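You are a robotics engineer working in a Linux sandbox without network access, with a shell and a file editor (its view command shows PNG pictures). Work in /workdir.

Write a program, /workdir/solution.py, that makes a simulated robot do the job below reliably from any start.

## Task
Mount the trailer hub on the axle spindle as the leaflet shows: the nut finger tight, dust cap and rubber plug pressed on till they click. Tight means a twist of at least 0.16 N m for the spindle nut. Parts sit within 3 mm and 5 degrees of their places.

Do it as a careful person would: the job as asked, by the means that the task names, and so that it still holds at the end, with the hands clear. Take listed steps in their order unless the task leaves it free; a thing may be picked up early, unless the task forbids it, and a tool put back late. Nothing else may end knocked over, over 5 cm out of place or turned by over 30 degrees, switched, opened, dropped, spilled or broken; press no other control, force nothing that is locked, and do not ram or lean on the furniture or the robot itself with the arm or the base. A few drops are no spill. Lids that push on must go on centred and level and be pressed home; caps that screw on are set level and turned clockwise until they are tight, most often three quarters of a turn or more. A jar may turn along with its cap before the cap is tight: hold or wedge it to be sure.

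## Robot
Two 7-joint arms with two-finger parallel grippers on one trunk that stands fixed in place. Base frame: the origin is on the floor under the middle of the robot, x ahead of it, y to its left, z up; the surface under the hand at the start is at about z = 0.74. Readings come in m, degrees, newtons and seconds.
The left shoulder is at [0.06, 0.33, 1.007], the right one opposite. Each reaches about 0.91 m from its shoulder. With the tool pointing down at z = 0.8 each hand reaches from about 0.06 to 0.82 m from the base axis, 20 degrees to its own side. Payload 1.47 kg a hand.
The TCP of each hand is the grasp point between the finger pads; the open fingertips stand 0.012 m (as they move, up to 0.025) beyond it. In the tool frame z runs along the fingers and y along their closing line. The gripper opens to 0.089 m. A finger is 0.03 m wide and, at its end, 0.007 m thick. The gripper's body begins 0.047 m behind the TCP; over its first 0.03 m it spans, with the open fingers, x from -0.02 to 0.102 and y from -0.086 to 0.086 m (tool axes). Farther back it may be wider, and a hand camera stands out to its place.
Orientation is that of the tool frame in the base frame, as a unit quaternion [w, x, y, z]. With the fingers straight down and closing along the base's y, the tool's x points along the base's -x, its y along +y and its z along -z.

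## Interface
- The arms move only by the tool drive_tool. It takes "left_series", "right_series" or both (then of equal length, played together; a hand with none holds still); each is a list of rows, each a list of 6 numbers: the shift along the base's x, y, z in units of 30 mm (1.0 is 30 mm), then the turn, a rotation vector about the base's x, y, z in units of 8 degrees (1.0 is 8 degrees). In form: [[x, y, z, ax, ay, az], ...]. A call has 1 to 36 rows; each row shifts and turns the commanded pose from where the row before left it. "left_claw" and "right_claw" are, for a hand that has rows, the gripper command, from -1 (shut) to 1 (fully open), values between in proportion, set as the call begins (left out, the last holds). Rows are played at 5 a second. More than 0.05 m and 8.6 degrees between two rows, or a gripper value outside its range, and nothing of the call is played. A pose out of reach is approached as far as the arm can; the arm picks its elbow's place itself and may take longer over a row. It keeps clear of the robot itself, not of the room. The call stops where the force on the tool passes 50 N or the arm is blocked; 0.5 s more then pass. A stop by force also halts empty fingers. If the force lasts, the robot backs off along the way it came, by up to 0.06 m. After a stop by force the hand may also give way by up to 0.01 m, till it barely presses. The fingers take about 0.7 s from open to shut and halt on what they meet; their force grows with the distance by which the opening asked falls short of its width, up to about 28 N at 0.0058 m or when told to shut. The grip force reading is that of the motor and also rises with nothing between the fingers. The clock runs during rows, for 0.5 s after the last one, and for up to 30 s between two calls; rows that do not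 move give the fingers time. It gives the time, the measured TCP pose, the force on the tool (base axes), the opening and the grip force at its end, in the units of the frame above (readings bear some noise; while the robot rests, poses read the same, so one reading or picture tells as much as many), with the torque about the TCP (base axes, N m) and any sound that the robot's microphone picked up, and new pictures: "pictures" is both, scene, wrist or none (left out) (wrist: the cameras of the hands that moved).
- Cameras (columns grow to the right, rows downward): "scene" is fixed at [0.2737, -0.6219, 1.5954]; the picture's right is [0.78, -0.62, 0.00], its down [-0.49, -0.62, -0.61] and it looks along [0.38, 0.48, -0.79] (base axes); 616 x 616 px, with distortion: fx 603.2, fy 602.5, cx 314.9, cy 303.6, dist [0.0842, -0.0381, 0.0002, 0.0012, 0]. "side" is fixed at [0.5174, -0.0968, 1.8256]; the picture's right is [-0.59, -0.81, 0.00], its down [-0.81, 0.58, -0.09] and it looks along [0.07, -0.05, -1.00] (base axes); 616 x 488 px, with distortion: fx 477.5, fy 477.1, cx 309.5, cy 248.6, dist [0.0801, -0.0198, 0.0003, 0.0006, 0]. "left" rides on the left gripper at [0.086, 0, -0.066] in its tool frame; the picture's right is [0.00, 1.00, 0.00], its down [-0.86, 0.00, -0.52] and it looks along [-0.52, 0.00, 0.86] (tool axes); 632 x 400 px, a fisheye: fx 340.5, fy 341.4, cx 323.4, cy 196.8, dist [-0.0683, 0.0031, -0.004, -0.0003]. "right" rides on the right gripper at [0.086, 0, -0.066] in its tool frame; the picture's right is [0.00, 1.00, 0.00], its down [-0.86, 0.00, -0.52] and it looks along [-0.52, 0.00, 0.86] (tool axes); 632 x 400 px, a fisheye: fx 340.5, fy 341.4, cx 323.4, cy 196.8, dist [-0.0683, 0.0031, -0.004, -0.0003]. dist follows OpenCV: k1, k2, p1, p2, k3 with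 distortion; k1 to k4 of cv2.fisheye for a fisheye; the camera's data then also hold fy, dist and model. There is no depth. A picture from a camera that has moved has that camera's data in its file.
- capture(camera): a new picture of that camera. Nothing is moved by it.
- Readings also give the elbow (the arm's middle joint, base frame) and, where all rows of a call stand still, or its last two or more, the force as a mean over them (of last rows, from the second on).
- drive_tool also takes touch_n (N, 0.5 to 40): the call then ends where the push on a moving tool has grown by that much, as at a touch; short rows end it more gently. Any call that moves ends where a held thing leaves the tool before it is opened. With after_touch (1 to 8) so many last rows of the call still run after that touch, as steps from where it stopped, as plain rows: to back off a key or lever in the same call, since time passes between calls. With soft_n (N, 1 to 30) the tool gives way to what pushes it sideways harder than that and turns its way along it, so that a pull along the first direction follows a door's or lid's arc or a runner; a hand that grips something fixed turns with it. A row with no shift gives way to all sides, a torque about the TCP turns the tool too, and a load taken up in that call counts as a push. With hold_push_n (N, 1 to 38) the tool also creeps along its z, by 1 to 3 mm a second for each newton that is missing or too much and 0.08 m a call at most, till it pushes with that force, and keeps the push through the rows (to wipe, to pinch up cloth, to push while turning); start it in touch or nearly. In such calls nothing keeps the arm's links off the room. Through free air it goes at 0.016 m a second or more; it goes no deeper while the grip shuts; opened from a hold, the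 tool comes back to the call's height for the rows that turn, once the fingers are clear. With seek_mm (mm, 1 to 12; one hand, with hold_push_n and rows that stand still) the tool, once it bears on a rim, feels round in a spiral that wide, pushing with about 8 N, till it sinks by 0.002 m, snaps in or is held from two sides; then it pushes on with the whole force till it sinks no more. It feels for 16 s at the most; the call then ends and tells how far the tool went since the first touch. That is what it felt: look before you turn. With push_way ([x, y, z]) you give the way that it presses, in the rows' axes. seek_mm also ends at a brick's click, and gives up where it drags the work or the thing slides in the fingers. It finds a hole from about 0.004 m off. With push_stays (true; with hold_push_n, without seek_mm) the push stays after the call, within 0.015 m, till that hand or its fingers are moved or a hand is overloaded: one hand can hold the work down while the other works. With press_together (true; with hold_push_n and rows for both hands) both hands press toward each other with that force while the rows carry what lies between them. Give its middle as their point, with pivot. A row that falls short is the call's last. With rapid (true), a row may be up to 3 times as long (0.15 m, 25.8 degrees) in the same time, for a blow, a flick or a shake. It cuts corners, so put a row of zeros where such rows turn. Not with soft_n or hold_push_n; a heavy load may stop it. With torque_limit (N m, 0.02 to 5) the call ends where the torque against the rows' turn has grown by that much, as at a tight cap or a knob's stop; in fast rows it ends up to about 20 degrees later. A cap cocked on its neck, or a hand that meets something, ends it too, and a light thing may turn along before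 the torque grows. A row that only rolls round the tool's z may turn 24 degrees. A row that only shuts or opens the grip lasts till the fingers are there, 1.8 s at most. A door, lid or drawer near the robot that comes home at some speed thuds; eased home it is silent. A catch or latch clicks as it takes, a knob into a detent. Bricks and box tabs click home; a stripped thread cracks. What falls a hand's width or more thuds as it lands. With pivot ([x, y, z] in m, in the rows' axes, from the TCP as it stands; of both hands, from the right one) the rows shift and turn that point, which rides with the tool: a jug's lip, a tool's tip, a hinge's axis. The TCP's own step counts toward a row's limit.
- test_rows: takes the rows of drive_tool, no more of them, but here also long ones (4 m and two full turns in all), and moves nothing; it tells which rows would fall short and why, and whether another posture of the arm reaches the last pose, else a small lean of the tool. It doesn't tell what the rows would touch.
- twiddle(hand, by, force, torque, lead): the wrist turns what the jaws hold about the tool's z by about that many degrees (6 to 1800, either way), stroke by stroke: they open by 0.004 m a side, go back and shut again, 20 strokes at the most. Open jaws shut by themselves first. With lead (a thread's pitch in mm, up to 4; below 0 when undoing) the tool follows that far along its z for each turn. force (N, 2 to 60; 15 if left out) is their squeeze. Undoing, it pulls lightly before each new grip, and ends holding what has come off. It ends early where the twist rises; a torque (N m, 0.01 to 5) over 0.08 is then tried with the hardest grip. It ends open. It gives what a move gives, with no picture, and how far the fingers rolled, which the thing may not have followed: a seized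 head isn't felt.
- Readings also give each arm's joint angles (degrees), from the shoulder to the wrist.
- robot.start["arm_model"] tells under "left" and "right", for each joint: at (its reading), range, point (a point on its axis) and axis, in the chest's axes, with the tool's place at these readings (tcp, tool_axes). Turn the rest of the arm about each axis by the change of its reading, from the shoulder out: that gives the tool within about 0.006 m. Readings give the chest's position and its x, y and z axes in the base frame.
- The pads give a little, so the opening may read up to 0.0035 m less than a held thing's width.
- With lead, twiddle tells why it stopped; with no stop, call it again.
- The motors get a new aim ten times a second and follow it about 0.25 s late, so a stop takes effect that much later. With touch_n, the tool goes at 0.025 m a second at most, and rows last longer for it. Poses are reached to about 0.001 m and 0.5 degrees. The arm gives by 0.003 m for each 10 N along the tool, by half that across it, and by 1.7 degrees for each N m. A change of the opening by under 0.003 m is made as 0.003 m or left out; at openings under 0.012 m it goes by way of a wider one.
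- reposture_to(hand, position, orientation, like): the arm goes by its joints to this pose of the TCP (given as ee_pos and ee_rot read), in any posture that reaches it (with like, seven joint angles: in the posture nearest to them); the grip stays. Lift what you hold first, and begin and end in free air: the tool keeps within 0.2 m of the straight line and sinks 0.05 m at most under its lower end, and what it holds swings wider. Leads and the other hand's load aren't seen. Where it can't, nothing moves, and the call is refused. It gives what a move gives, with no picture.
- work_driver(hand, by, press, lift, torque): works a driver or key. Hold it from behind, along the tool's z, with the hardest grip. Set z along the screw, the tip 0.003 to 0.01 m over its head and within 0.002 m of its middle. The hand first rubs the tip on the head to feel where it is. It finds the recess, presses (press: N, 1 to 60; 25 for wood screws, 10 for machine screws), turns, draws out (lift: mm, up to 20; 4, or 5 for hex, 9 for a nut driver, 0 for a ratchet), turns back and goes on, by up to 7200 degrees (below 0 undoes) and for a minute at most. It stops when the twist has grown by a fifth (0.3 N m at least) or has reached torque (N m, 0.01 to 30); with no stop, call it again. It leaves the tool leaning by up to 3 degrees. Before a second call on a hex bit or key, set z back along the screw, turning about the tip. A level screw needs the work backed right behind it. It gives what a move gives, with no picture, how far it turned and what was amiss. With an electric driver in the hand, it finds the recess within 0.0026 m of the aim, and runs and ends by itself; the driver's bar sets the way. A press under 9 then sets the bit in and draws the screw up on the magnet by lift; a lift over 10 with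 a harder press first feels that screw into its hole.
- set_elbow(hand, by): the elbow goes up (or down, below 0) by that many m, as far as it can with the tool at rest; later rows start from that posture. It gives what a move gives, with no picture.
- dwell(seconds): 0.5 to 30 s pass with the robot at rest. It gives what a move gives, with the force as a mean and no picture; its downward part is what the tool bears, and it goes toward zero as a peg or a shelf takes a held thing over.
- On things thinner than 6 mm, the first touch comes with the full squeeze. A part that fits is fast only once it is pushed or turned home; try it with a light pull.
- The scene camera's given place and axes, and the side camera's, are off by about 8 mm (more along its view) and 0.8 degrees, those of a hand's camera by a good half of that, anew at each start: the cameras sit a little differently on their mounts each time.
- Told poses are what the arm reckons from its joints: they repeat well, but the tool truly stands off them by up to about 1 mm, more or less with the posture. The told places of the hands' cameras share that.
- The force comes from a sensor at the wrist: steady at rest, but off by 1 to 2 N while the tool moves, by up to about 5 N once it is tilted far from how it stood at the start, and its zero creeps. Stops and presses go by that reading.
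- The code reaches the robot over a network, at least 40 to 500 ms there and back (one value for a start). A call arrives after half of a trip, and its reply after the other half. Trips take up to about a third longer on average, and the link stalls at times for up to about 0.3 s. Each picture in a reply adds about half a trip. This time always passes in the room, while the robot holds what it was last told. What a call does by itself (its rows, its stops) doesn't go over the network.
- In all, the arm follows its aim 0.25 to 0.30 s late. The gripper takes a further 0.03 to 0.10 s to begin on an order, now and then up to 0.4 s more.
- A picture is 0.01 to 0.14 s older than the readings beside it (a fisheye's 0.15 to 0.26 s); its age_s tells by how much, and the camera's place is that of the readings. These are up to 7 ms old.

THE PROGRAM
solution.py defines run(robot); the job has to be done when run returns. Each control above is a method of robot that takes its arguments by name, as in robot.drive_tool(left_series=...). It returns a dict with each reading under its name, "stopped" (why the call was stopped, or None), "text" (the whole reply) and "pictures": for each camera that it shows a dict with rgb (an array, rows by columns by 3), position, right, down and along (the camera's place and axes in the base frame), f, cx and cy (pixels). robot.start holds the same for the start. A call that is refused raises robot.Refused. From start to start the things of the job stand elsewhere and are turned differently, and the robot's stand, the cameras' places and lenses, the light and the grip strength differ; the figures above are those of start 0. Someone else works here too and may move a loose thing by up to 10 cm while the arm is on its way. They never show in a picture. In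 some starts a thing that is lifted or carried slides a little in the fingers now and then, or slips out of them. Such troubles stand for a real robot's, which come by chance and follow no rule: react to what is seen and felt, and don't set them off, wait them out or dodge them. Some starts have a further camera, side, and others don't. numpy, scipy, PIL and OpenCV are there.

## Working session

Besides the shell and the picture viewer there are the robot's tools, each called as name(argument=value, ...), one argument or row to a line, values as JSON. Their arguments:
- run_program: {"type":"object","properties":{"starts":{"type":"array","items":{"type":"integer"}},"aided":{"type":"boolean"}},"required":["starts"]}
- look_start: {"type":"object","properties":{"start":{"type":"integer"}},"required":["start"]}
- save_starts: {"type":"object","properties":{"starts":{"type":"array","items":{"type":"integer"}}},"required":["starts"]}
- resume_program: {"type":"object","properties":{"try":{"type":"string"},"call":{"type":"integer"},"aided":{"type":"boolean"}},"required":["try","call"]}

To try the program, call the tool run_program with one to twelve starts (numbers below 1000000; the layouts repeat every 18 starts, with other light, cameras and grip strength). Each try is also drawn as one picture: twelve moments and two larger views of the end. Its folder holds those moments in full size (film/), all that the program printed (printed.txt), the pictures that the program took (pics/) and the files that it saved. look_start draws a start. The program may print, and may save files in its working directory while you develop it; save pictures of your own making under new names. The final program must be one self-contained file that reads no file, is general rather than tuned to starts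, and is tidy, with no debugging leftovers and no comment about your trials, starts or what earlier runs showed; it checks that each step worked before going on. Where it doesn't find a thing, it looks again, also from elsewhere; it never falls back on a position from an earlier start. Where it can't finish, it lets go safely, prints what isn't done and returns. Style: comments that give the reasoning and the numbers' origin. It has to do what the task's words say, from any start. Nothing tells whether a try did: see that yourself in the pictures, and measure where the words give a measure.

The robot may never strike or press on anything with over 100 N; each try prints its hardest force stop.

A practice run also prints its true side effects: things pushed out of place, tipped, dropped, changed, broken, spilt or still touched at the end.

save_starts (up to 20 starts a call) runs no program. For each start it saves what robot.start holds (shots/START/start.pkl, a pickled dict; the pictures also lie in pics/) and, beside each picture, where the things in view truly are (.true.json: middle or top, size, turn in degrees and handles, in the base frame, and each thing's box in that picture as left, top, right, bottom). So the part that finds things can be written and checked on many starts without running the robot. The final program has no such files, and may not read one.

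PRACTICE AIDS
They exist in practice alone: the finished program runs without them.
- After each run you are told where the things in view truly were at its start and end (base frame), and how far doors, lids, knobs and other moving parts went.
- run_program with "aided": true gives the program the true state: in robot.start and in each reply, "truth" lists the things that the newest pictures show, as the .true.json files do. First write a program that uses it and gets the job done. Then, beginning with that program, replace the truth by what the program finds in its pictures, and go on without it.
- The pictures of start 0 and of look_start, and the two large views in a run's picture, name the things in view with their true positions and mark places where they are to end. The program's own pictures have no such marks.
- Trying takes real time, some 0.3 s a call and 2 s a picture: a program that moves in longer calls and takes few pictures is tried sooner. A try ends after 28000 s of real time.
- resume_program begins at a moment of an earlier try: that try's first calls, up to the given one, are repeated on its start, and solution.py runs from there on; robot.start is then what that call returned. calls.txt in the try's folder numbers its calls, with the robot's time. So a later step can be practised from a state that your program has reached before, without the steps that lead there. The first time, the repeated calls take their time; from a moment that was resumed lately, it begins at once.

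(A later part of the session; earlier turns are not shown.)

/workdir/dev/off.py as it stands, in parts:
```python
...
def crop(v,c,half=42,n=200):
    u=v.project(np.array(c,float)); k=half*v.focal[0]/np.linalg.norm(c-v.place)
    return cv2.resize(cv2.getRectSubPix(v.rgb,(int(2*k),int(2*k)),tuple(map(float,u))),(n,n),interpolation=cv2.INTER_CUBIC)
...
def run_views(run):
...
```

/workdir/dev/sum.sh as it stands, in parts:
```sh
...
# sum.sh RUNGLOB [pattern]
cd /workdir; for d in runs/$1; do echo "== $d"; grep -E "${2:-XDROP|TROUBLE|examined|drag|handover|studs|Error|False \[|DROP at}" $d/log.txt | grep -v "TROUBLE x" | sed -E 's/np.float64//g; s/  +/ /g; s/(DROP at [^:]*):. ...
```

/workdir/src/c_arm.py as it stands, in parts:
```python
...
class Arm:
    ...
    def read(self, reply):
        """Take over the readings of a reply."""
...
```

run_program(
  starts=[220,221,222,223,224,225,226,227],
  aided=true,
)

```text
start 220: the program ran to its end; ended at 792 s after 366 calls; force stops 0; side effects: none; picture: runs/047_start220/film.png
truly, at the start (base frame, m): grease seal middle [0.625, -0.317, 0.744], turned -78.0 degrees; large bearing middle [0.487, -0.084, 0.748], turned -178.0 degrees; trailer hub middle [0.685, 0.177, 0.778], turned 169.0 degrees; small bearing middle [0.712, -0.228, 0.747], turned -153.0 degrees; thrust washer middle [0.539, -0.2, 0.762], turned -109.0 degrees; nut retainer middle [0.401, -0.05, 0.745], turned -56.0 degrees; spindle nut middle [0.5, 0.295, 0.747], turned -80.0 degrees; dust cap middle [0.418, -0.224, 0.76], turned -74.0 degrees; grease plug middle [0.508, 0.236, 0.746], turned 13.0 degrees; washer rest middle [0.539, -0.2, 0.75], turned -109.0 degrees
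truly, at the end (base frame, m): grease seal middle [0.61, -0.03, 0.789], turned -36.0 degrees; large bearing middle [0.61, -0.03, 0.802], turned 166.0 degrees; trailer hub middle [0.61, -0.03, 0.824], turned -177.0 degrees; small bearing middle [0.61, -0.03, 0.855], turned -136.0 degrees; thrust washer middle [0.61, -0.03, 0.864], turned -76.0 degrees; nut retainer middle [0.611, -0.03, 0.878], turned -66.0 degrees; spindle nut middle [0.61, -0.03, 0.874], turned -68.0 degrees; dust cap middle [0.61, -0.03, 0.877], turned -64.0 degrees; grease plug middle [0.61, -0.03, 0.901], turned -7.0 degrees; washer rest middle [0.539, -0.2, 0.75], turned -109.0 degrees
All parts are mounted.
366 calls; []

start 221: the program ran to its end; ended at 790 s after 357 calls; force stops 0; side effects: none; picture: runs/047_start221/film.png
truly, at the start (base frame, m): grease seal middle [0.445, -0.435, 0.744], turned -138.0 degrees; large bearing middle [0.444, 0.071, 0.748], turned 151.0 degrees; trailer hub middle [0.604, 0.121, 0.778], turned -128.0 degrees; small bearing middle [0.635, -0.234, 0.747], turned -20.0 degrees; thrust washer middle [0.586, -0.355, 0.762], turned -104.0 degrees; nut retainer middle [0.465, -0.539, 0.745], turned 152.0 degrees; spindle nut middle [0.438, 0.31, 0.747], turned 27.0 degrees; dust cap middle [0.439, -0.254, 0.76], turned 34.0 degrees; grease plug middle [0.608, -0.012, 0.746], turned 58.0 degrees
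truly, at the end (base frame, m): grease seal middle [0.51, -0.13, 0.789], turned -92.0 degrees; large bearing middle [0.51, -0.13, 0.802], turned 125.0 degrees; trailer hub middle [0.51, -0.13, 0.824], turned 177.0 degrees; small bearing middle [0.51, -0.13, 0.855], turned -10.0 degrees; thrust washer middle [0.51, -0.13, 0.864], turned -85.0 degrees; nut retainer middle [0.511, -0.13, 0.878], turned -158.0 degrees; spindle nut middle [0.51, -0.13, 0.874], turned -15.0 degrees; dust cap middle [0.51, -0.13, 0.877], turned 44.0 degrees; grease plug middle [0.51, -0.13, 0.901], turned 48.0 degrees; washer rest middle [0.586, -0.355, 0.75], turned -104.0 degrees
All parts are mounted.
357 calls; []

start 222: the program ran to its end; ended at 1665 s after 705 calls; force stops 0; side effects: none; picture: runs/047_start222/film.png
truly, at the start (base frame, m): grease seal middle [0.573, -0.379, 0.744], turned -168.0 degrees; large bearing middle [0.462, 0.308, 0.748], turned -103.0 degrees; trailer hub middle [0.452, 0.003, 0.778], turned -109.0 degrees; small bearing middle [0.677, -0.34, 0.747], turned 50.0 degrees; thrust washer middle [0.691, -0.168, 0.762], turned -86.0 degrees; nut retainer middle [0.579, -0.264, 0.745], turned -109.0 degrees; spindle nut middle [0.417, 0.133, 0.747], turned 89.0 degrees; dust cap middle [0.497, -0.469, 0.76], turned -39.0 degrees; grease plug middle [0.577, 0.237, 0.746], turned -179.0 degrees
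truly, at the end (base frame, m): grease seal middle [0.61, -0.03, 0.789], turned -149.0 degrees; large bearing middle [0.61, -0.03, 0.802], turned -135.0 degrees; trailer hub middle [0.61, -0.03, 0.824], turned -87.0 degrees; small bearing middle [0.61, -0.03, 0.855], turned 78.0 degrees; thrust washer middle [0.61, -0.03, 0.885], turned -74.0 degrees; nut retainer middle [0.579, -0.264, 0.745], turned -109.0 degrees; spindle nut middle [0.417, 0.133, 0.747], turned 89.0 degrees; dust cap middle [0.497, -0.469, 0.76], turned -39.0 degrees; grease plug middle [0.577, 0.237, 0.746], turned -179.0 degrees
Not done, as the washer is not seen on the spindle. Still to be mounted: washer, nut, nut retainer, dust cap, rubber plug
705 calls; ['209 TROUBLE the washer is not seen on the spindle', '295 TROUBLE the washer is not seen on the spindle', '368 TROUBLE the washer is not seen on the spindle', '454 TROUBLE the washer is not seen on the spindle', '536 TROUBLE the washer is not seen on the spindle', '621 TROUBLE the washer is not seen on the spindle']

start 223: the program ran to its end; ended at 824 s after 375 calls; force stops 0; side effects: none; picture: runs/047_start223/film.png
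truly, at the start (base frame, m): grease seal middle [0.533, -0.299, 0.744], turned -104.0 degrees; large bearing middle [0.544, 0.108, 0.748], turned -17.0 degrees; trailer hub middle [0.692, 0.03, 0.778], turned -128.0 degrees; small bearing middle [0.523, -0.041, 0.747], turned -74.0 degrees; thrust washer middle [0.651, -0.253, 0.762], turned -91.0 degrees; nut retainer middle [0.605, -0.424, 0.745], turned 13.0 degrees; spindle nut middle [0.637, 0.281, 0.747], turned -125.0 degrees; dust cap middle [0.756, -0.252, 0.76], turned -154.0 degrees; grease plug middle [0.654, 0.156, 0.746], turned -7.0 degrees
truly, at the end (base frame, m): grease seal middle [0.66, -0.08, 0.789], turned -105.0 degrees; large bearing middle [0.66, -0.08, 0.802], turned -31.0 degrees; trailer hub middle [0.661, -0.08, 0.824], turned -180.0 degrees; small bearing middle [0.66, -0.08, 0.855], turned -88.0 degrees; thrust washer middle [0.66, -0.08, 0.864], turned -85.0 degrees; nut retainer middle [0.661, -0.08, 0.878], turned 42.0 degrees; spindle nut middle [0.66, -0.08, 0.874], turned 174.0 degrees; dust cap middle [0.661, -0.08, 0.877], turned -144.0 degrees; grease plug middle [0.661, -0.08, 0.901], turned -18.0 degrees
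All parts are mounted.
375 calls; []

start 224: the program ran to its end; ended at 886 s after 379 calls; force stops 0; side effects: none; picture: runs/047_start224/film.png
truly, at the start (base frame, m): grease seal middle [0.507, -0.142, 0.744], turned -142.0 degrees; large bearing middle [0.749, 0.367, 0.748], turned -140.0 degrees; trailer hub middle [0.683, 0.193, 0.778], turned 13.0 degrees; small bearing middle [0.632, -0.133, 0.747], turned 47.0 degrees; thrust washer middle [0.583, -0.256, 0.762], turned -55.0 degrees; nut retainer middle [0.589, -0.434, 0.745], turned -97.0 degrees; spindle nut middle [0.55, 0.221, 0.747], turned 84.0 degrees; dust cap middle [0.463, -0.301, 0.76], turned -30.0 degrees; grease plug middle [0.569, 0.094, 0.746], turned 23.0 degrees
truly, at the end (base frame, m): grease seal middle [0.66, -0.03, 0.789], turned -119.0 degrees; large bearing middle [0.66, -0.03, 0.802], turned -167.0 degrees; trailer hub middle [0.66, -0.03, 0.824], turned 2.0 degrees; small bearing middle [0.66, -0.03, 0.855], turned -118.0 degrees; thrust washer middle [0.66, -0.03, 0.864], turned -46.0 degrees; nut retainer middle [0.661, -0.03, 0.878], turned -50.0 degrees; spindle nut middle [0.66, -0.03, 0.874], turned 1.0 degrees; dust cap middle [0.66, -0.03, 0.877], turned -1.0 degrees; grease plug middle [0.66, -0.03, 0.901], turned 14.0 degrees; washer rest middle [0.583, -0.256, 0.75], turned -55.0 degrees
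All parts are mounted.
379 calls; []

start 225: the program ran to its end; ended at 840 s after 367 calls; force stops 0; side effects: none; picture: runs/047_start225/film.png
truly, at the start (base frame, m): grease seal middle [0.308, -0.331, 0.744], turned 42.0 degrees; large bearing middle [0.38, 0.283, 0.748], turned 167.0 degrees; trailer hub middle [0.581, 0.334, 0.778], turned -34.0 degrees; small bearing middle [0.475, 0.054, 0.747], turned 48.0 degrees; thrust washer middle [0.414, -0.298, 0.762], turned -104.0 degrees; nut retainer middle [0.449, -0.2, 0.745], turned -54.0 degrees; spindle nut middle [0.616, 0.009, 0.747], turned 101.0 degrees; dust cap middle [0.314, -0.074, 0.76], turned 142.0 degrees; grease plug middle [0.33, 0.02, 0.746], turned 90.0 degrees; washer rest middle [0.414, -0.298, 0.75], turned -104.0 degrees
truly, at the end (base frame, m): grease seal middle [0.511, -0.08, 0.789], turned 81.0 degrees; large bearing middle [0.51, -0.08, 0.802], turned 140.0 degrees; trailer hub middle [0.511, -0.079, 0.824], turned -93.0 degrees; small bearing middle [0.51, -0.08, 0.855], turned 31.0 degrees; thrust washer middle [0.511, -0.08, 0.864], turned -79.0 degrees; nut retainer middle [0.51, -0.081, 0.878], turned -4.0 degrees; spindle nut middle [0.51, -0.08, 0.874], turned 125.0 degrees; dust cap middle [0.511, -0.079, 0.877], turned 162.0 degrees; grease plug middle [0.511, -0.079, 0.901], turned 69.0 degrees; washer rest middle [0.414, -0.298, 0.75], turned -104.0 degrees
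All parts are mounted.
367 calls; []

start 226: the program ran to its end; ended at 918 s after 391 calls; force stops 0; side effects: none; picture: runs/047_start226/film.png
truly, at the start (base frame, m): grease seal middle [0.792, -0.439, 0.744], turned 32.0 degrees; large bearing middle [0.507, 0.197, 0.748], turned -173.0 degrees; trailer hub middle [0.509, -0.138, 0.778], turned 97.0 degrees; small bearing middle [0.461, -0.314, 0.747], turned -83.0 degrees; thrust washer middle [0.663, -0.201, 0.762], turned -81.0 degrees; nut retainer middle [0.618, -0.292, 0.745], turned 37.0 degrees; spindle nut middle [0.513, 0.304, 0.747], turned -158.0 degrees; dust cap middle [0.509, -0.466, 0.76], turned -6.0 degrees; grease plug middle [0.491, 0.404, 0.746], turned -86.0 degrees; washer rest middle [0.663, -0.201, 0.75], turned -81.0 degrees
truly, at the end (base frame, m): grease seal middle [0.66, -0.03, 0.789], turned 76.0 degrees; large bearing middle [0.66, -0.03, 0.802], turned 163.0 degrees; trailer hub middle [0.66, -0.031, 0.824], turned 87.0 degrees; small bearing middle [0.66, -0.03, 0.855], turned -50.0 degrees; thrust washer middle [0.66, -0.03, 0.864], turned -62.0 degrees; nut retainer middle [0.661, -0.03, 0.878], turned 46.0 degrees; spindle nut middle [0.66, -0.03, 0.874], turned -175.0 degrees; dust cap middle [0.66, -0.031, 0.877], turned 44.0 degrees; grease plug middle [0.66, -0.031, 0.901], turned -127.0 degrees
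All parts are mounted.
391 calls; []

start 227: the program ran to its end; ended at 1270 s after 488 calls; force stops 0; side effects: none; picture: runs/047_start227/film.png
truly, at the start (base frame, m): grease seal middle [0.693, -0.182, 0.744], turned -16.0 degrees; large bearing middle [0.566, 0.352, 0.748], turned -165.0 degrees; trailer hub middle [0.477, 0.201, 0.778], turned 90.0 degrees; small bearing middle [0.614, -0.349, 0.747], turned 132.0 degrees; thrust washer middle [0.537, -0.157, 0.762], turned -85.0 degrees; nut retainer middle [0.615, -0.091, 0.745], turned -84.0 degrees; spindle nut middle [0.521, -0.072, 0.747], turned 166.0 degrees; dust cap middle [0.408, -0.184, 0.76], turned 117.0 degrees; grease plug middle [0.497, 0.085, 0.746], turned -134.0 degrees; washer rest middle [0.537, -0.157, 0.75], turned -85.0 degrees
truly, at the end (base frame, m): grease seal middle [0.61, 0.02, 0.789], turned 19.0 degrees; large bearing middle [0.61, 0.02, 0.802], turned 165.0 degrees; trailer hub middle [0.609, 0.02, 0.824], turned 93.0 degrees; small bearing middle [0.61, 0.02, 0.856], turned 165.0 degrees; thrust washer middle [0.61, 0.02, 0.864], turned -75.0 degrees; nut retainer middle [0.61, 0.02, 0.878], turned 96.0 degrees; spindle nut middle [0.61, 0.02, 0.874], turned -114.0 degrees; dust cap middle [0.609, 0.02, 0.877], turned 110.0 degrees; grease plug middle [0.609, 0.02, 0.901], turned 107.0 degrees
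All parts are mounted.
488 calls; ['81 TROUBLE a part slipped out of the right hand', '182 TROUBLE a part slipped out of the left hand', '365 TROUBLE a part slipped out of the left hand']
```

```bash
cd /workdir && awk '$1>=183 && $1<=215' runs/047_start222/log.txt | sed -E 's/np.float64//g; s/  +/ /g' | cut -c1-230; tail -1 runs/047_start222/log.txt | grep -o "thrust washer[^;]*"; cat > /tmp/t.py <<'E'
def note(*a): pass
exec(open('/workdir/dev/off.py').read())
calls,W,get=run_views('047_start222')
for n,nm,who,kw,x in calls[190:206]:
    if nm!='capture': print(n,who[2:4],1000*np.array(x['right_ee_pos']),x['right_contact_force'],x['right_grip_width'],x['right_grasp_force'],(x['stopped'] or '')[:50],[k for k in kw if 'series' not in k])
ks=[n for n in W if 188<n<212]; print(ks)
cv2.imwrite('v/a.png',np.hstack([crop(get(n),np.array([610,-30,880.]),45,260) for n in ks[-4:]])[...,::-1])
E
python3 /tmp/t.py
```

```text
183 traced [ 692. -168. 760.79] [ 691.97 -168.05 761.62] 1.00 err [ 1.1 0.3 -0.9] t0
189 gripped 37.10 16.50 [-7.1 -0. 19.68]
194 held washer 37.10 16.40 [-1.57 0.88 -0.27] 0.65 err [0. 2. 0.7] t1
198 settled [ 0.42 -0.7 152.77]
199 lowered [ 0.26 -0.39 143.96] [-0.8 -0.1 -0.4]
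200 held washer 36.80 15.60 [-0.84 0.05 3.91] 0.50 err [-1.1 1.1 5.1] t18
202 lowered [ -0.55 -0.52 138.46] [-0.4 0.1 -0.3]
203 held washer 36.80 15.30 [-2.78 0.19 5.61] 0.47 err [-3.6 1.4 10.2] t18
209 inspect washer [-0.45 3.12 -0.71] 3.91 0.45 0.14902316 err [-1.9 -1.8 20.9] t17
209 TROUBLE the washer is not seen on the spindle
thrust washer [610 -30 885] t17
191 ['move', 'move'] [ 678.2 -138.3  821.5] [-0.9, 0.0, -0.2] 0.0371 16.1  []
192 ['move', 'move'] [ 679.3 -139.3  929.9] [-0.7, 0.4, -0.1] 0.0371 16.9  []
193 ['move', 'move'] [614.2 -28.3 929.4] [-0.6, -0.2, -0.2] 0.0371 16.4  []
195 ['settle', 'put_on'] [614.9 -26.9 925.7] [-0.9, 0.2, -0.7] 0.0371 16.8  []
196 ['settle', 'put_on'] [615.  -27.1 921.7] [-0.7, 0.2, 0.0] 0.0371 16.2  []
197 ['settle', 'put_on'] [615.4 -26.9 917.4] [-0.7, 0.2, -0.2] 0.0371 16.7  []
198 ['settle', 'put_on'] [615.7 -27.8 913.7] [-0.8, 0.0, -0.3] 0.0371 16.0  []
199 ['lower', 'put_on'] [615.5 -27.5 904.9] [-0.8, -0.1, -0.4] 0.0368 15.6 stopped in row 5 (right hand): the force on the to ['touch_n']
201 ['lower', 'put_on'] [615.6 -27.3 905.1] [-1.7, -0.4, 1.2] 0.0368 15.8  ['touch_n']
202 ['lower', 'put_on'] [614.8 -27.5 903.4] [-0.4, 0.1, -0.3] 0.0368 15.3 stopped in row 6 (right hand): the force on the to ['touch_n']
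204 ['grip', 'let_go'] [614.8 -27.5 903.4] [-0.4, 0.0, -0.6] 0.0499 0.1  ['right_claw']
205 ['move', 'rise'] [615.4 -27.4 929. ] [-1.1, 0.0, -0.4] 0.0499 0.0  []
206 ['move', 'look_round'] [610.6 -30.8 928.4] [-0.9, -0.2, -0.6] 0.0887 0.1  ['right_claw']
[194, 200, 203, 207, 209, 211]
```

View /workdir/v/a.png

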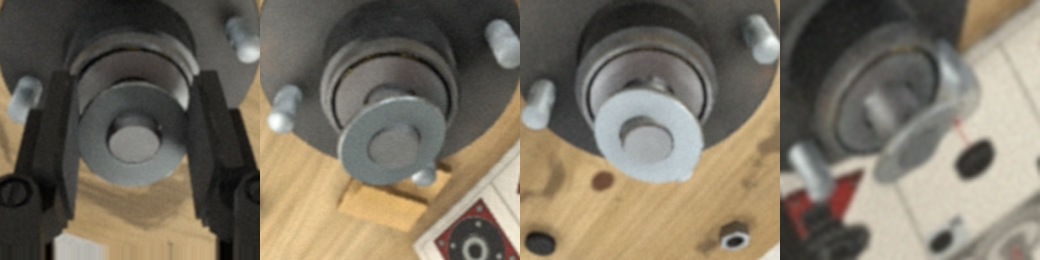

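```bash
cd /workdir; ls; ls src dev runs | head -120; wc -l src/*
```

```text
__pycache__
dev
pics
runs
shots
solution.py
src
src_v1
src_v2
src_v3
src_v4
src_v5
src_v6
src_v7
start0
v
dev:
ba.py
ba2.py
base.py
build.sh
cal.pkl
cal0_right.npy
cam.py
exp_drop.py
exp_drop2.py
exp_hub.py
exp_seal.py
exp_turn.py
exp_washer.py
final_v6.py
hubs.py
inhand.py
m1.py
m2.py
m3.py
mkposes.py
mont.py
off.py
poses
pr.sh
slides.py
slips.py
sub.py
sum.sh
tposes.py
track.py
tsil.py
tstray.py

runs:
002_start0
003_start0
004_start0
005_start0
006_start0
007_start0
008_start0
009_start0
010_start0
011_start108
011_start109
011_start110
011_start111
011_start112
011_start113
011_start114
011_start115
011_start116
011_start117
011_start118
011_start119
012_start120
013_start120
014_start120
015_start120
016_start126
016_start127
016_start128
016_start129
016_start130
016_start131
016_start132
016_start133
016_start134
017_start126
018_start127
018_start128
018_start129
018_start130
018_start132
018_start135
019_start127
019_start131
019_start134
020_start127
020_start131
020_start134
020_start139
020_start140
020_start141
021_start131
021_start135
021_start142
021_start143
022_start131
022_start142
023_start131
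023_start142
024_start131
024_start136
024_start137
024_start142
025_start144
025_start145
025_start146
025_start147
025_start148
025_start149
026_start143
026_start144
027_start143
028_start143
029_start131
029_start136
029_start137
029_start143
030_start131
030_start136
030_start137
030_start142
031_start136
031_start137
032_start131
032_start136
032_start145
  180 src/a_head.py
  326 src/b_vision.py
  221 src/c_arm.py
  305 src/d_bench.py
  191 src/e_plan.py
  514 src/f_job.py
   50 src/z_dev.py
 1787 total
```

```bash
cd /workdir; cat src/f_job.py
```

```text
# ---------------------------------------------------------------- the job

# Views that cover one arm's half of the table: x, y (to its own side), z, turn, pitch. At pitch -25
# the camera looks about straight down; the others give the calibration its different angles.
SURVEY = ((420, 200, 1000, 45, 0), (500, 250, 980, 100, 0), (360, 480, 980, 150, -25), (620, 480, 980, 165, -25),
          (620, 120, 980, 190, -25), (380, 140, 980, 190, -25), (550, 280, 960, 185, 12), (500, 350, 980, 270, 0))
SECOND_LOOK = (30, -70, -15, 20, 0)  # every other sweep is shifted so, to see behind things
PARK = (340, 440, 1040, 180, 0)
PARKED_JOINTS = (-21, -35, 0, 136, 0, 79, 0)  # the elbow straight above the line from shoulder to hand

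# Heights of the underside below which a part has got past what it could rest on too early: the
# spindle's tip or shoulder, the seal (for the hub), the nut (retainer) or the hub's rim (cap).
CAUGHT = {SEAL: 100, LARGE: 100, HUB: 50.5, SMALL: 122, WASHER: 133, NUT: 141, RETAINER: 137.5, CAP: 121, PLUG: 162}


class Job:
    def __init__(self, robot):
        self.arms = [Arm(robot, "right"), Arm(robot, "left")]
        self.bench = self.planner = self.hold = None
        self.awkward = None  # the part on which an awkward grip was tried last
        self.swung = {}  # for each hand that points sideways, the upright place and axes it came from
        self.play = {}  # how far each mounted part sits off the spindle's axis

    # ---- keeping the arms out of trouble

    def other(self, arm):
        return self.arms[1 - self.arms.index(arm)]

    def station(self, arm, x, y, z, turn, pitch):
        place = np.array([x, arm.side * y, z], float)
        return np.r_[place, arm.yaw_for(place, turn), pitch]

    def lift_clear(self, arm):
        if self.bench:
            arm.rise(self.bench.high() + 25)

    def park(self, arm):
        goal = self.station(arm, *PARK)
        if np.abs(goal - arm.pose).max() > 5:
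            self.lift_clear(arm)
            arm.move(goal)

    def use(self, arm):
        """Get the other arm out of the way, and this one over all that stands on the table."""
        self.park(self.other(arm))
        self.lift_clear(arm)
        if arm.twist() > 50:  # left to drift on, the first joint would run out of range
            note("ease", arm.name, arm.joints)
            self.park(arm)
            arm.untwist(PARKED_JOINTS)
            note("eased", arm.joints)

    # ---- getting to know the bench

    def sweep(self, arm, attempt):
        """Views of an arm's half of the table."""
        self.use(arm)
        views = []
        for station in np.array(SURVEY) + attempt % 2 * np.array(SECOND_LOOK):
            arm.move(arm.within_reach(self.station(arm, *station)), Arm.FULL_OPENING)
            views.append(arm.look())
        return views

    def look_round(self, arm, place, z, turns):
        """Views of a place from the sides that the last joint gives, the nearest side first."""
        views = []
        for turn in turns[::1 if arm.turn_for(arm.pose, arm.pose[3]) < 180 else -1]:
            arm.move(arm.within_reach(np.r_[place[:2], z, arm.yaw_for(place, turn), 0]), Arm.FULL_OPENING)
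            views.append(arm.look())
        return views

    def survey(self, attempt):
        """Calibrate both hands' cameras, and find all that is on the table."""
        views, heights = [], []
        for arm in self.arms:
            own = self.sweep(arm, attempt)
            arm.mount, height = calibrate(own, 740.0)  # the table's height as the task gives it
            views += own
            heights.append(height)
        self.bench = Bench(views, np.mean(heights))
        self.planner = Planner(self.bench, self.arms)
        for arm in self.arms[::-1]:
            if arm.spare_reach(np.r_[self.bench.spindle + (0, 0, SPINDLE_TOP + 30), 0, 0]) > -35:
                self.sight_spindle(arm)

    def sight_spindle(self, arm):
        """Measure the spindle's tip with this arm, whose reckoning is off by up to 1 mm in its own way.

        The views go round the tip by the last joint alone, so the camera's error cancels in their
        mean. What each is off from the mean is that error, just where a held part will be.
        """
        self.use(arm)
        arm.spindle = self.bench.spindle.copy()
        if self.planner.above(arm) is not None:
            arm.spindle[2] = self.touch(arm, arm.spindle + (0, 0, SPINDLE_TOP)) - SPINDLE_TOP
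            self.lift_clear(arm)
        views = self.look_round(arm, arm.spindle, arm.spindle[2] + SPINDLE_TOP + 30, (45, 135, 225, 315))
        fits = [trace([view], arm.spindle, [Edge(SPINDLE_TIP_RADIUS, SPINDLE_TOP)]) for view in views]
        if min(fit.share for fit in fits) < 0.3:
            raise Trouble("the spindle's tip is not seen well")
        arm.spindle = np.mean([fit.place for fit in fits], 0)
        errors = [view.told_axes @ (arm.spindle - fit.place) for view, fit in zip(views, fits)]
        note("spindle", arm.name, self.bench.spindle, arm.spindle, np.mean(errors, 0), np.std(errors, 0), min(fit.share for fit in fits))
        arm.mount = arm.mount + np.r_[np.mean(errors, 0), 0, 0, 0]
        note("mount", arm.name, list(arm.mount.round(3)))

    def touch(self, arm, top):
        """Come down on a top with shut fingers; returns its height."""
        tips = (0, 0, fingertip(0))
        arm.move(self.planner.above(arm), opening=0)
        arm.settle(top + (0, 0, 6), tips)
        if not arm.lower(11, slow=11, touch=4):
            raise Trouble("nothing is felt on the spindle")
        return arm.point(tips)[2]

    def search(self, part, attempt):
        """Look for a part all over the table, first with the hand nearer to where it was.

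        One hand's views leave some doubt behind tall things, so faint traces count only with both.
        """
        bench, views, tried = self.bench, [], []
        for arm, least in zip(sorted(self.arms, key=lambda arm: abs(arm.pose[1])), (0.2, 0)):
            views += self.sweep(arm, attempt)
            bench.update_all(views)
            if part in bench.loose:
                return True
            for spot, filled in bench.strays(views, part):
                if filled < least or len(tried) == (2 if least else 6):
                    break
                if all(apart(spot, other) > 15 for other in tried):
                    tried.append(spot)
                    if self.examine(part, spot):
                        return True
        return HUB in bench.mounted and bench.locate_on_hub(part, self.views_of(bench.spindle, range(44, 317, 68)))

    def views_of(self, place, turns=(70, 180, 290)):
        """Views from several sides by the nearer hand."""
        arm = min(self.arms, key=lambda arm: apart(arm.shoulder, place))
        self.use(arm)
        return self.look_round(arm, place, self.bench.high() + 25, turns)

    def examine(self, part, place):
        """Look closely for a fallen part near a place; says whether it is there."""
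        found = self.bench.locate(part, self.views_of(place), at_height(place, self.bench.table))
        note("examined", part.name, self.bench.loose[part].shape is part, self.bench.loose[part].point((0, 0), part.height / 2), tilt(self.bench.loose[part].axis), "true", _true(part)) if found else 0
        return found

    # ---- handling

    def approach(self, part):
        """Go over a part and look at it and round it, till all lies as was thought."""
        bench = self.bench
        for _ in range(5):
            hold, pose = self.planner.choose(part)
            note("choose", part.name, hold.arm.name, pose, hold.neat, hold.offset, hold.pitch)
            arm, before = hold.arm, dict(bench.loose)
            self.use(arm)
            arm.move(hold.over(pose, bench.high()), hold.gape())
            view = arm.look()
            if part not in bench.update([view], before[part].place, 150) and part not in bench.handled:
                del bench.loose[part]
                raise Trouble(f"the {part.name} is no longer where it was")
            if all(bench.lies_at(other, lying.place) for other, lying in before.items()):
                return hold, pose[3], view
        raise Trouble(f"the {part.name} does not lie still")

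    def pick(self, part):
        """Take a part, by a last close look at it."""
        hold, yaw, view = self.approach(part)
        arm, lying = hold.arm, self.bench.loose.pop(part)  # if this fails, it has to be found anew
        self.awkward = None if hold.neat and abs(hold.pitch) < 15 else part
        hover = UP * (lying.top() - lying.place[2] - hold.bite + 18)
        arm.move(hold.pose_for(lying.place + hover, yaw, lying.axis))
        views = [view, arm.look()]
        edges = hold.shape.bold_edges()
        fit, now = (trace(some, lying.place, edges, lying.axis, sink=1) for some in (views, views[1:]))
        note("traced", lying.place, fit.place, now.share, "err", _err(part, fit.place, arm))
        if now.share < (0.5 if hold.neat else 0.3):  # the wood's grain gives up to 0.4, a part in the open over 0.7
            raise Trouble(f"the {part.name} is no longer where it was")
        place = at_height(fit.place, lying.place[2])
        if part in (NUT, HUB) and hold.neat:
            step = 60 if part is NUT else 90
            yaw += (yaw_of(part, views, place) + hold.yaw - yaw + step / 2) % step - step / 2
            arm.move(hold.pose_for(place + hover, yaw))
        arm.settle(place + hover - 12 * UP, hold.offset)
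        self.take(hold, place)
        if part is HUB:
            # The springy arm would snatch it up. Its 1.7 kg are over the payload at full stretch, so
            # from there it is drawn in, by no more than its flange stands out over its foot.
            inward = np.clip(apart(place, arm.shoulder) - 740, 0, 30) * heading(arm.yaw_for(place, 180))
            arm.play([[*inward / 15, 1, 0, 0, 0]] * 15)

    def take(self, hold, place):
        """Come down round a part from just above it, and grip it."""
        arm = hold.arm
        self.bench.handled.add(hold.part)
        # The seal and the washer are so thin that the fingertips go on till they feel the table.
        # They swing lower as they shut, so they rise first, but by 2 mm less: unless they
        # scrape the table, they ride over the washer.
        thin = hold.shape.bite <= 0 and place[2] == self.bench.table
        swing = fingertip(hold.shape.squeeze) - fingertip(hold.gape())
        try:
            arm.lower(hold.place()[2] - place[2] + thin * (swing + 3))
            if thin:
                arm.play([[0, 0, swing - 2, 0, 0, 0]])
            if hold.place()[2] > place[2] + 2.5:
                raise Trouble(f"the fingers met something on their way down to the {hold.part.name}")
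            arm.grip(hold.shape.squeeze)
            hold.offset = arm.offset_of(place) * (1, 0, 1)  # the fingers centre it
            note("gripped", arm.opening, arm.grip_force, hold.offset)
            hold.check()
        except Trouble:
            arm.grip(hold.gape())
            raise
        self.hold = hold

    def drag(self, part):
        """Draw a part into the open, or topple it, with the shut fingertips, which grip better than the table."""
        lying = self.bench.loose.pop(part)  # if there is no way, it may not lie as was thought
        self.bench.handled.add(part)
        arm, pose, shift = self.planner.way_to_drag(part, lying)
        note("drag", part.name, arm.name, pose, shift)
        self.use(arm)
        arm.move(np.r_[pose[:2], self.bench.high() + 25, pose[3:]], opening=0)
        arm.move(np.r_[pose[:2], lying.top() + 35, pose[3:]])
        if arm.lower(arm.pose[2] - pose[2] + 5, slow=14 * (tilt(lying.axis) < STEEP), touch=3):
            arm.play([np.r_[shift / 10, 0, 0, 0]] * 10, hold_push_n=5, push_way=[0, 0, -1])
            arm.play([[0, 0, 10, 0, 0, 0]] * 2)
        if not (self.examine(part, lying.point((0, 0), part.height / 2) + shift / 2) or self.search(part, 0)):
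            raise Trouble(f"the {part.name} is not to be seen any more")

    def carry(self, goal):
        for pose in self.planner.way_over_table(self.hold, goal):
            self.hold.move(pose)

    def let_go(self):
        hold, self.hold = self.hold, None
        hold.arm.grip(hold.shape.width + 12)

    def set_down(self):
        """Put the held part on a free spot of the table."""
        hold, bench, arm = self.hold, self.bench, self.hold.arm
        pose = self.planner.way_to_free_spot(hold)
        note("spot", pose)
        self.carry(pose)
        hold.move(hold.over(pose, bench.low()))
        # On to the touch, as the hub's weight stretches the arm by 5 mm. Fingertips may stand out below the part.
        arm.lower(bench.low() - bench.table + 10, slow=18 * (hold.bite < 1))
        place = hold.place()
        if place[2] > bench.table + 14:  # more than a slide in the fingers would explain
            bench.felt.append(block(place, place[2], 50))
            hold.move(hold.over(pose, bench.low()))
            raise Trouble(f"something lies where the {hold.part.name} was to go")
        self.let_go()
        if hold.neat:
            bench.loose[hold.part] = Lying(at_height(place, bench.table), arm.pose[3] - hold.yaw, hold.shape, UP)
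        elif not self.examine(hold.part, place):
            raise Trouble(f"the {hold.part.name} is not where it was set down")

    def turn_over(self):
        """Pass a part that is upside down to the other hand, which takes it from the other end.

        The hands point at each other across the robot's front, rolled so that their fingers mesh.
        The hub's flange keeps them apart, so there both shut upright, which bears its weight best.
        """
        hold, part = self.hold, self.hold.part
        giver, taker = hands = hold.arm, self.other(hold.arm)
        taken = self.planner.grasp(taker, part, UPSIDE_DOWN[part] if hold.shape is part else part)
        taken.yaw = 45
        meeting = np.array([450, 0, self.bench.high() + 100])
        hold.move(hold.over(giver.pose, self.bench.high()))
        hold.move(self.station(giver, 450, 230, meeting[2], 180, 0))
        hold.measure()
        taker.move(self.station(taker, 450, 230, meeting[2], 180, 0), taken.gape())
        self.swung = {arm: (arm.pose[:3], arm.axes) for arm in hands}
        offsets = hold.offset, taken.offset + (0, 0, 80 - part.height)
        for arm, offset, roll in zip(hands, offsets, (90, 90) if part is HUB else (45, 135)):
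            axes = Rotation.from_euler("zxy", [arm.side * 90, arm.side * 90, roll], degrees=True)
            arm.glide(meeting - axes.apply(offset), axes)
            note("swung", arm.name, arm.pose, arm.joints)
        if part is HUB and taken.shape is HUB:
            self.line_up_studs(taker)
        for share in (0.9, 1):
            gap = hold.place() - taker.point(taken.offset - (0, 0, part.height))
            taker.play([np.r_[gap * (1, share, 1) / 5, 0, 0, 0]] * 5)
        note("meet", _see(self, part), giver.pose[:3], taker.pose[:3])
        taker.grip(taken.shape.squeeze)
        note("handover", taker.opening, taker.grip_force, taker.force, giver.force)
        if not taker.holds():
            raise Trouble(f"the {part.name} has not passed to the other hand")
        self.hold = taken
        self.swing_back()
        note("back", _see(self, part), taker.pose[:3], giver.joints, taker.joints)
        self.park(giver)

    def swing_back(self):
        """Bring the hands that point at each other upright again, an empty one first."""
        holder = self.hold and self.hold.arm
        for arm in sorted(self.swung, key=lambda arm: arm is holder):
            if arm is not holder:
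                arm.grip(Arm.FULL_OPENING)
                # It sinks first, as the hub does by some 6 mm when only the other hand bears it.
                arm.play([[0, 0, -6, 0, 0, 0]] + [[0, arm.side * 15, 0, 0, 0, 0]] * 4)
            arm.glide(*self.swung[arm])
            del self.swung[arm]

    def line_up_studs(self, taker):
        """Roll both hands, each half the way, till the taker's fingers will pass between the hub's studs."""
        giver, axis = self.hold.arm, taker.axes.apply(-UP)
        foot = self.hold.place() - HUB.height * axis
        stud = lean_of(axis).apply(at_height(heading(yaw_of(HUB, [taker.look().squared(axis, foot)], foot)), 0))
        x, y, _ = taker.axes.inv().apply(stud)
        roll = np.degrees(np.arctan2(y, x)) % 90 - 45
        note("studs", roll)
        for arm in (giver, taker):  # they face each other, so the same roll turns them opposite ways
            arm.glide(arm.pose[:3], arm.axes * Rotation.from_euler("z", roll / 2, degrees=True))

    def fetch(self, part):
        """Get a part into a hand that can put it on; returns the pose for that."""
        planner = self.planner
        for _ in range(7):
            # Awkward grips and drags take turns, so that one that fails is not tried over and over.
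            # The hub is too heavy to drag.
            if planner.cramped(part) and (part is self.awkward and part is not HUB
                                          or not any(chain(planner.ways_to_pick(part), planner.ways_to_free(part)))):
                self.awkward = None
                self.drag(part)
                continue
            self.pick(part)
            if self.hold.shape is not part and self.hold.neat and self.hold.pitch == 0:
                self.turn_over()
            pose = planner.way_onto_spindle(self.hold)[1]
            if pose is not None:
                return pose
            self.set_down()
        raise Trouble(f"no hand can bring the {part.name} to the spindle")

    def make_room(self):
        """Move the parts that the mounted hub would shut in."""
        for part in PARTS[PARTS.index(HUB) + 1:]:
            if part in self.bench.loose and self.planner.cramped(part, PARTS[:3]):
                self.pick(part)
                self.set_down()

    # ---- mounting

    def foot(self, part, arm):
        """The axis for a part. The cap goes on the hub and the plug in the cap, wherever their play has left these."""
        return arm.spindle + self.play.get({CAP: HUB, PLUG: CAP}.get(part), 0)

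    def put_on(self):
        """Lower the held part over the spindle and let it go; if it is caught up, feel for the way."""
        hold, bench = self.hold, self.bench
        arm, part, foot = hold.arm, hold.part, self.foot(hold.part, hold.arm)
        hold.measure()
        arm.settle(at_height(foot, bench.high() - 11), hold.offset)
        note("settled", hold.place() - foot)
        if part is SEAL:  # squashed flat for the way here, it now has to be round enough for the spindle
            arm.grip(SEAL.width - 11)
        for attempt in range(3):
            if attempt == 2 and part is not PLUG:  # rubber would drag the cap along
                arm.play(np.zeros((10, 6)), hold_push_n=6, seek_mm=4, push_way=[0, 0, -1])
                arm.play([[0, 0, 4, 0, 0, 0]])  # takes the push off: the arm gives 0.7 mm a newton
            # The palm, 47 mm behind the TCP, would meet the spindle's tip before the seal and the large
            # bearing are home, and the fingertips do meet the hub before the small bearing and the
            # washer are. So these four slide down the rest of the way by themselves.
            depth = min(hold.place()[2] - foot[2] - part.seat + 8, arm.pose[2] + 44 - foot[2] - SPINDLE_TOP)
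            arm.lower(depth, slow=24 * (part in (SMALL, WASHER)))
            note("lowered", hold.place() - foot, arm.force)
            if hold.place()[2] - foot[2] > CAUGHT[part]:
                hold.measure()  # it may have slid down in the fingers
            if hold.place()[2] - foot[2] < CAUGHT[part]:
                self.let_go()
                return self.tighten(arm) if part is NUT else None
        raise Trouble(f"the {part.name} does not go on")

    def tighten(self, arm):
        """Run the nut down and twist it to 0.25 N m, half as much again as the task's 0.16."""
        tips = (0, 0, fingertip(NUT.width))
        for _ in range(6):
            # Two turns of 1.5 mm a call; the fingertips follow the nut but stay off the washer.
            stop = arm.call("twiddle", hand=arm.name, by=720, force=20, torque=0.25, lead=1.5)
            note("twiddle", arm.point(tips) - arm.spindle, stop)
            if "rose to the torque" in (stop or ""):
                return
            arm.play([[0, 0, max(arm.spindle[2] + NUT.seat + 6 - arm.point(tips)[2], -3), 0, 0, 0]])
        raise Trouble("the nut does not get tight")

    def clicked(self):
        return any(arm.clicked for arm in self.arms)

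    def press(self, part, arm, place):
        """Press the cap or the plug on till it has clicked and has borne 25 N; says whether it clicked.

        Each step adds 3.4 N. Twelve of them stay under the 50 N at which the robot stops.
        """
        self.touch(arm, place + (0, 0, part.height))
        before, rows = arm.force.copy(), []
        while len(rows) < 24 and not (self.clicked() and (arm.force - before)[2] > 25):
            # The tool gives sideways by 0.15 mm a newton, which is taken back lest it drag the part.
            rows += [[*(0.15 * (arm.force - before)[:2]), -1.5, 0, 0, 0]] * 2
            arm.play(rows[-2:])
        arm.play(-np.array(rows[::-1]))  # the arm's aim has gone far below the tool: back the way it came
        return self.clicked()

    def inspect(self, part, arm):
        """Where the part is on the spindle, seen from two sides."""
        self.use(arm)
        views = self.look_round(arm, arm.spindle, self.bench.high() + 25, (90, 270))
        score, fit = pose_on_spindle(part, views, arm.spindle)
        note("inspect", part.name, fit.place - self.foot(part, arm) - (0, 0, part.seat), tilt(fit.axis), fit.share, score, "err", _err(part, fit.place, arm))
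        # Against steel a part scores from 0.23 up. The hub's empty bore is a little like the small bearing.
        if score < (0.27 if part is SMALL else 0.17):
            raise Trouble(f"the {part.name} is not seen on the spindle")
        return fit

    def sits(self, part, arm, fit, sideways):
        """Whether a part is within the task's 3 mm of its height and 5 degrees of level, and so near the axis."""
        off = fit.place - self.foot(part, arm) - (0, 0, part.seat)
        # The thin rings' tilt and the seal's height are seen poorly, and the next parts press these home.
        level = tilt(fit.axis) < (7 if part in (SEAL, WASHER) else 4)
        return level and abs(off[2]) < (5 if part is SEAL else 3) and np.hypot(*off[:2]) < sideways

    def reseat(self, part, arm, fit):
        """Take a part that sits amiss on the spindle, and put it on afresh."""
        if part in (SEAL, LARGE, HUB):
            raise Trouble(f"the {part.name} is stuck on the spindle")
        hold = self.planner.grasp(arm, part, part)
        # Fingers that shut along the way it leans bring it level.
        across = downhill(fit.axis) + 90
        yaw = arm.yaw_for(arm.spindle, 90 + (arm.turn_for(arm.spindle, across) - 90) % 180)
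        pose = hold.pose_for(fit.place, yaw)
        arm.move(hold.over(pose, self.bench.high()), hold.gape())
        arm.settle(fit.place + UP * (part.height - part.bite + 6), hold.offset)
        self.take(hold, fit.place)
        if part is NUT:  # it may have caught the thread, so it is not pulled at
            self.let_go()
            return self.tighten(arm)
        hold.move(hold.over(pose, self.bench.high()))
        self.put_on()

    def finish(self, part):
        """Check that a part sits in its place, and press it on if it is one that clicks."""
        arms = [arm for arm in self.arms if self.planner.above(arm) is not None]
        arm = min(arms, key=lambda arm: apart(arm.pose, arm.spindle))
        fast = part not in (CAP, PLUG)
        for _ in range(6):
            fit = self.inspect(part, arm)
            # The plug is only pressed with its stem in the hole.
            if self.sits(part, arm, fit, 1.4 if part is PLUG and not self.clicked() else 3):
                if fast:
                    self.play[part] = (fit.place - arm.spindle) * (1, 1, 0)
                    self.bench.mounted.append(part)
                    arm.clicked = self.other(arm).clicked = False
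                    return
                fast = self.press(part, arm, fit.place)
                if fast:
                    continue
                fit = self.inspect(part, arm)
            if self.clicked():  # what has clicked home is not pulled at
                break
            self.reseat(part, arm, fit)
        raise Trouble(f"the {part.name} does not sit in its place")

    def mount(self, part, attempt):
        """Mount a part from wherever it is: in a hand, on the table, or on the spindle already."""
        self.swing_back()
        if self.hold:
            self.set_down()
        if part is HUB:
            self.make_room()
        if part in self.bench.loose or self.search(part, attempt):
            self.carry(self.fetch(part))
            self.put_on()
        self.finish(part)

    def persist(self, step, attempts):
        """Try a step till it works; it is told how many attempts have failed."""
        for attempt in range(attempts):
            try:
                return step(attempt)
            except Trouble as trouble:
                note("TROUBLE", trouble)
                if self.hold and not self.hold.arm.holds():
                    self.let_go()
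                if attempt == attempts - 1:
                    raise

    def withdraw(self, attempt):
        """Leave nothing in the hands, and take them away from the work."""
        self.swing_back()
        if self.hold and attempt < 2:
            self.set_down()
        elif self.hold:  # no way to a free spot: lower it where it is
            self.hold.arm.lower(self.hold.place()[2] - self.bench.table + 10, slow=18)
            self.let_go()
        for arm in self.arms:
            self.park(arm)


def run(robot):
    job = Job(robot)
    try:
        job.persist(job.survey, 3)
        for part in PARTS:
            job.persist(partial(job.mount, part), 7)
        print("All parts are mounted.")
    except Trouble as trouble:
        left = PARTS[len(job.bench.mounted):] if job.bench else PARTS
        print(f"Not done, as {trouble}. Still to be mounted:", ", ".join(part.name for part in left))
    try:
        job.persist(job.withdraw, 4)
    except Trouble as trouble:
        print("The hands are not clear:", trouble)
```

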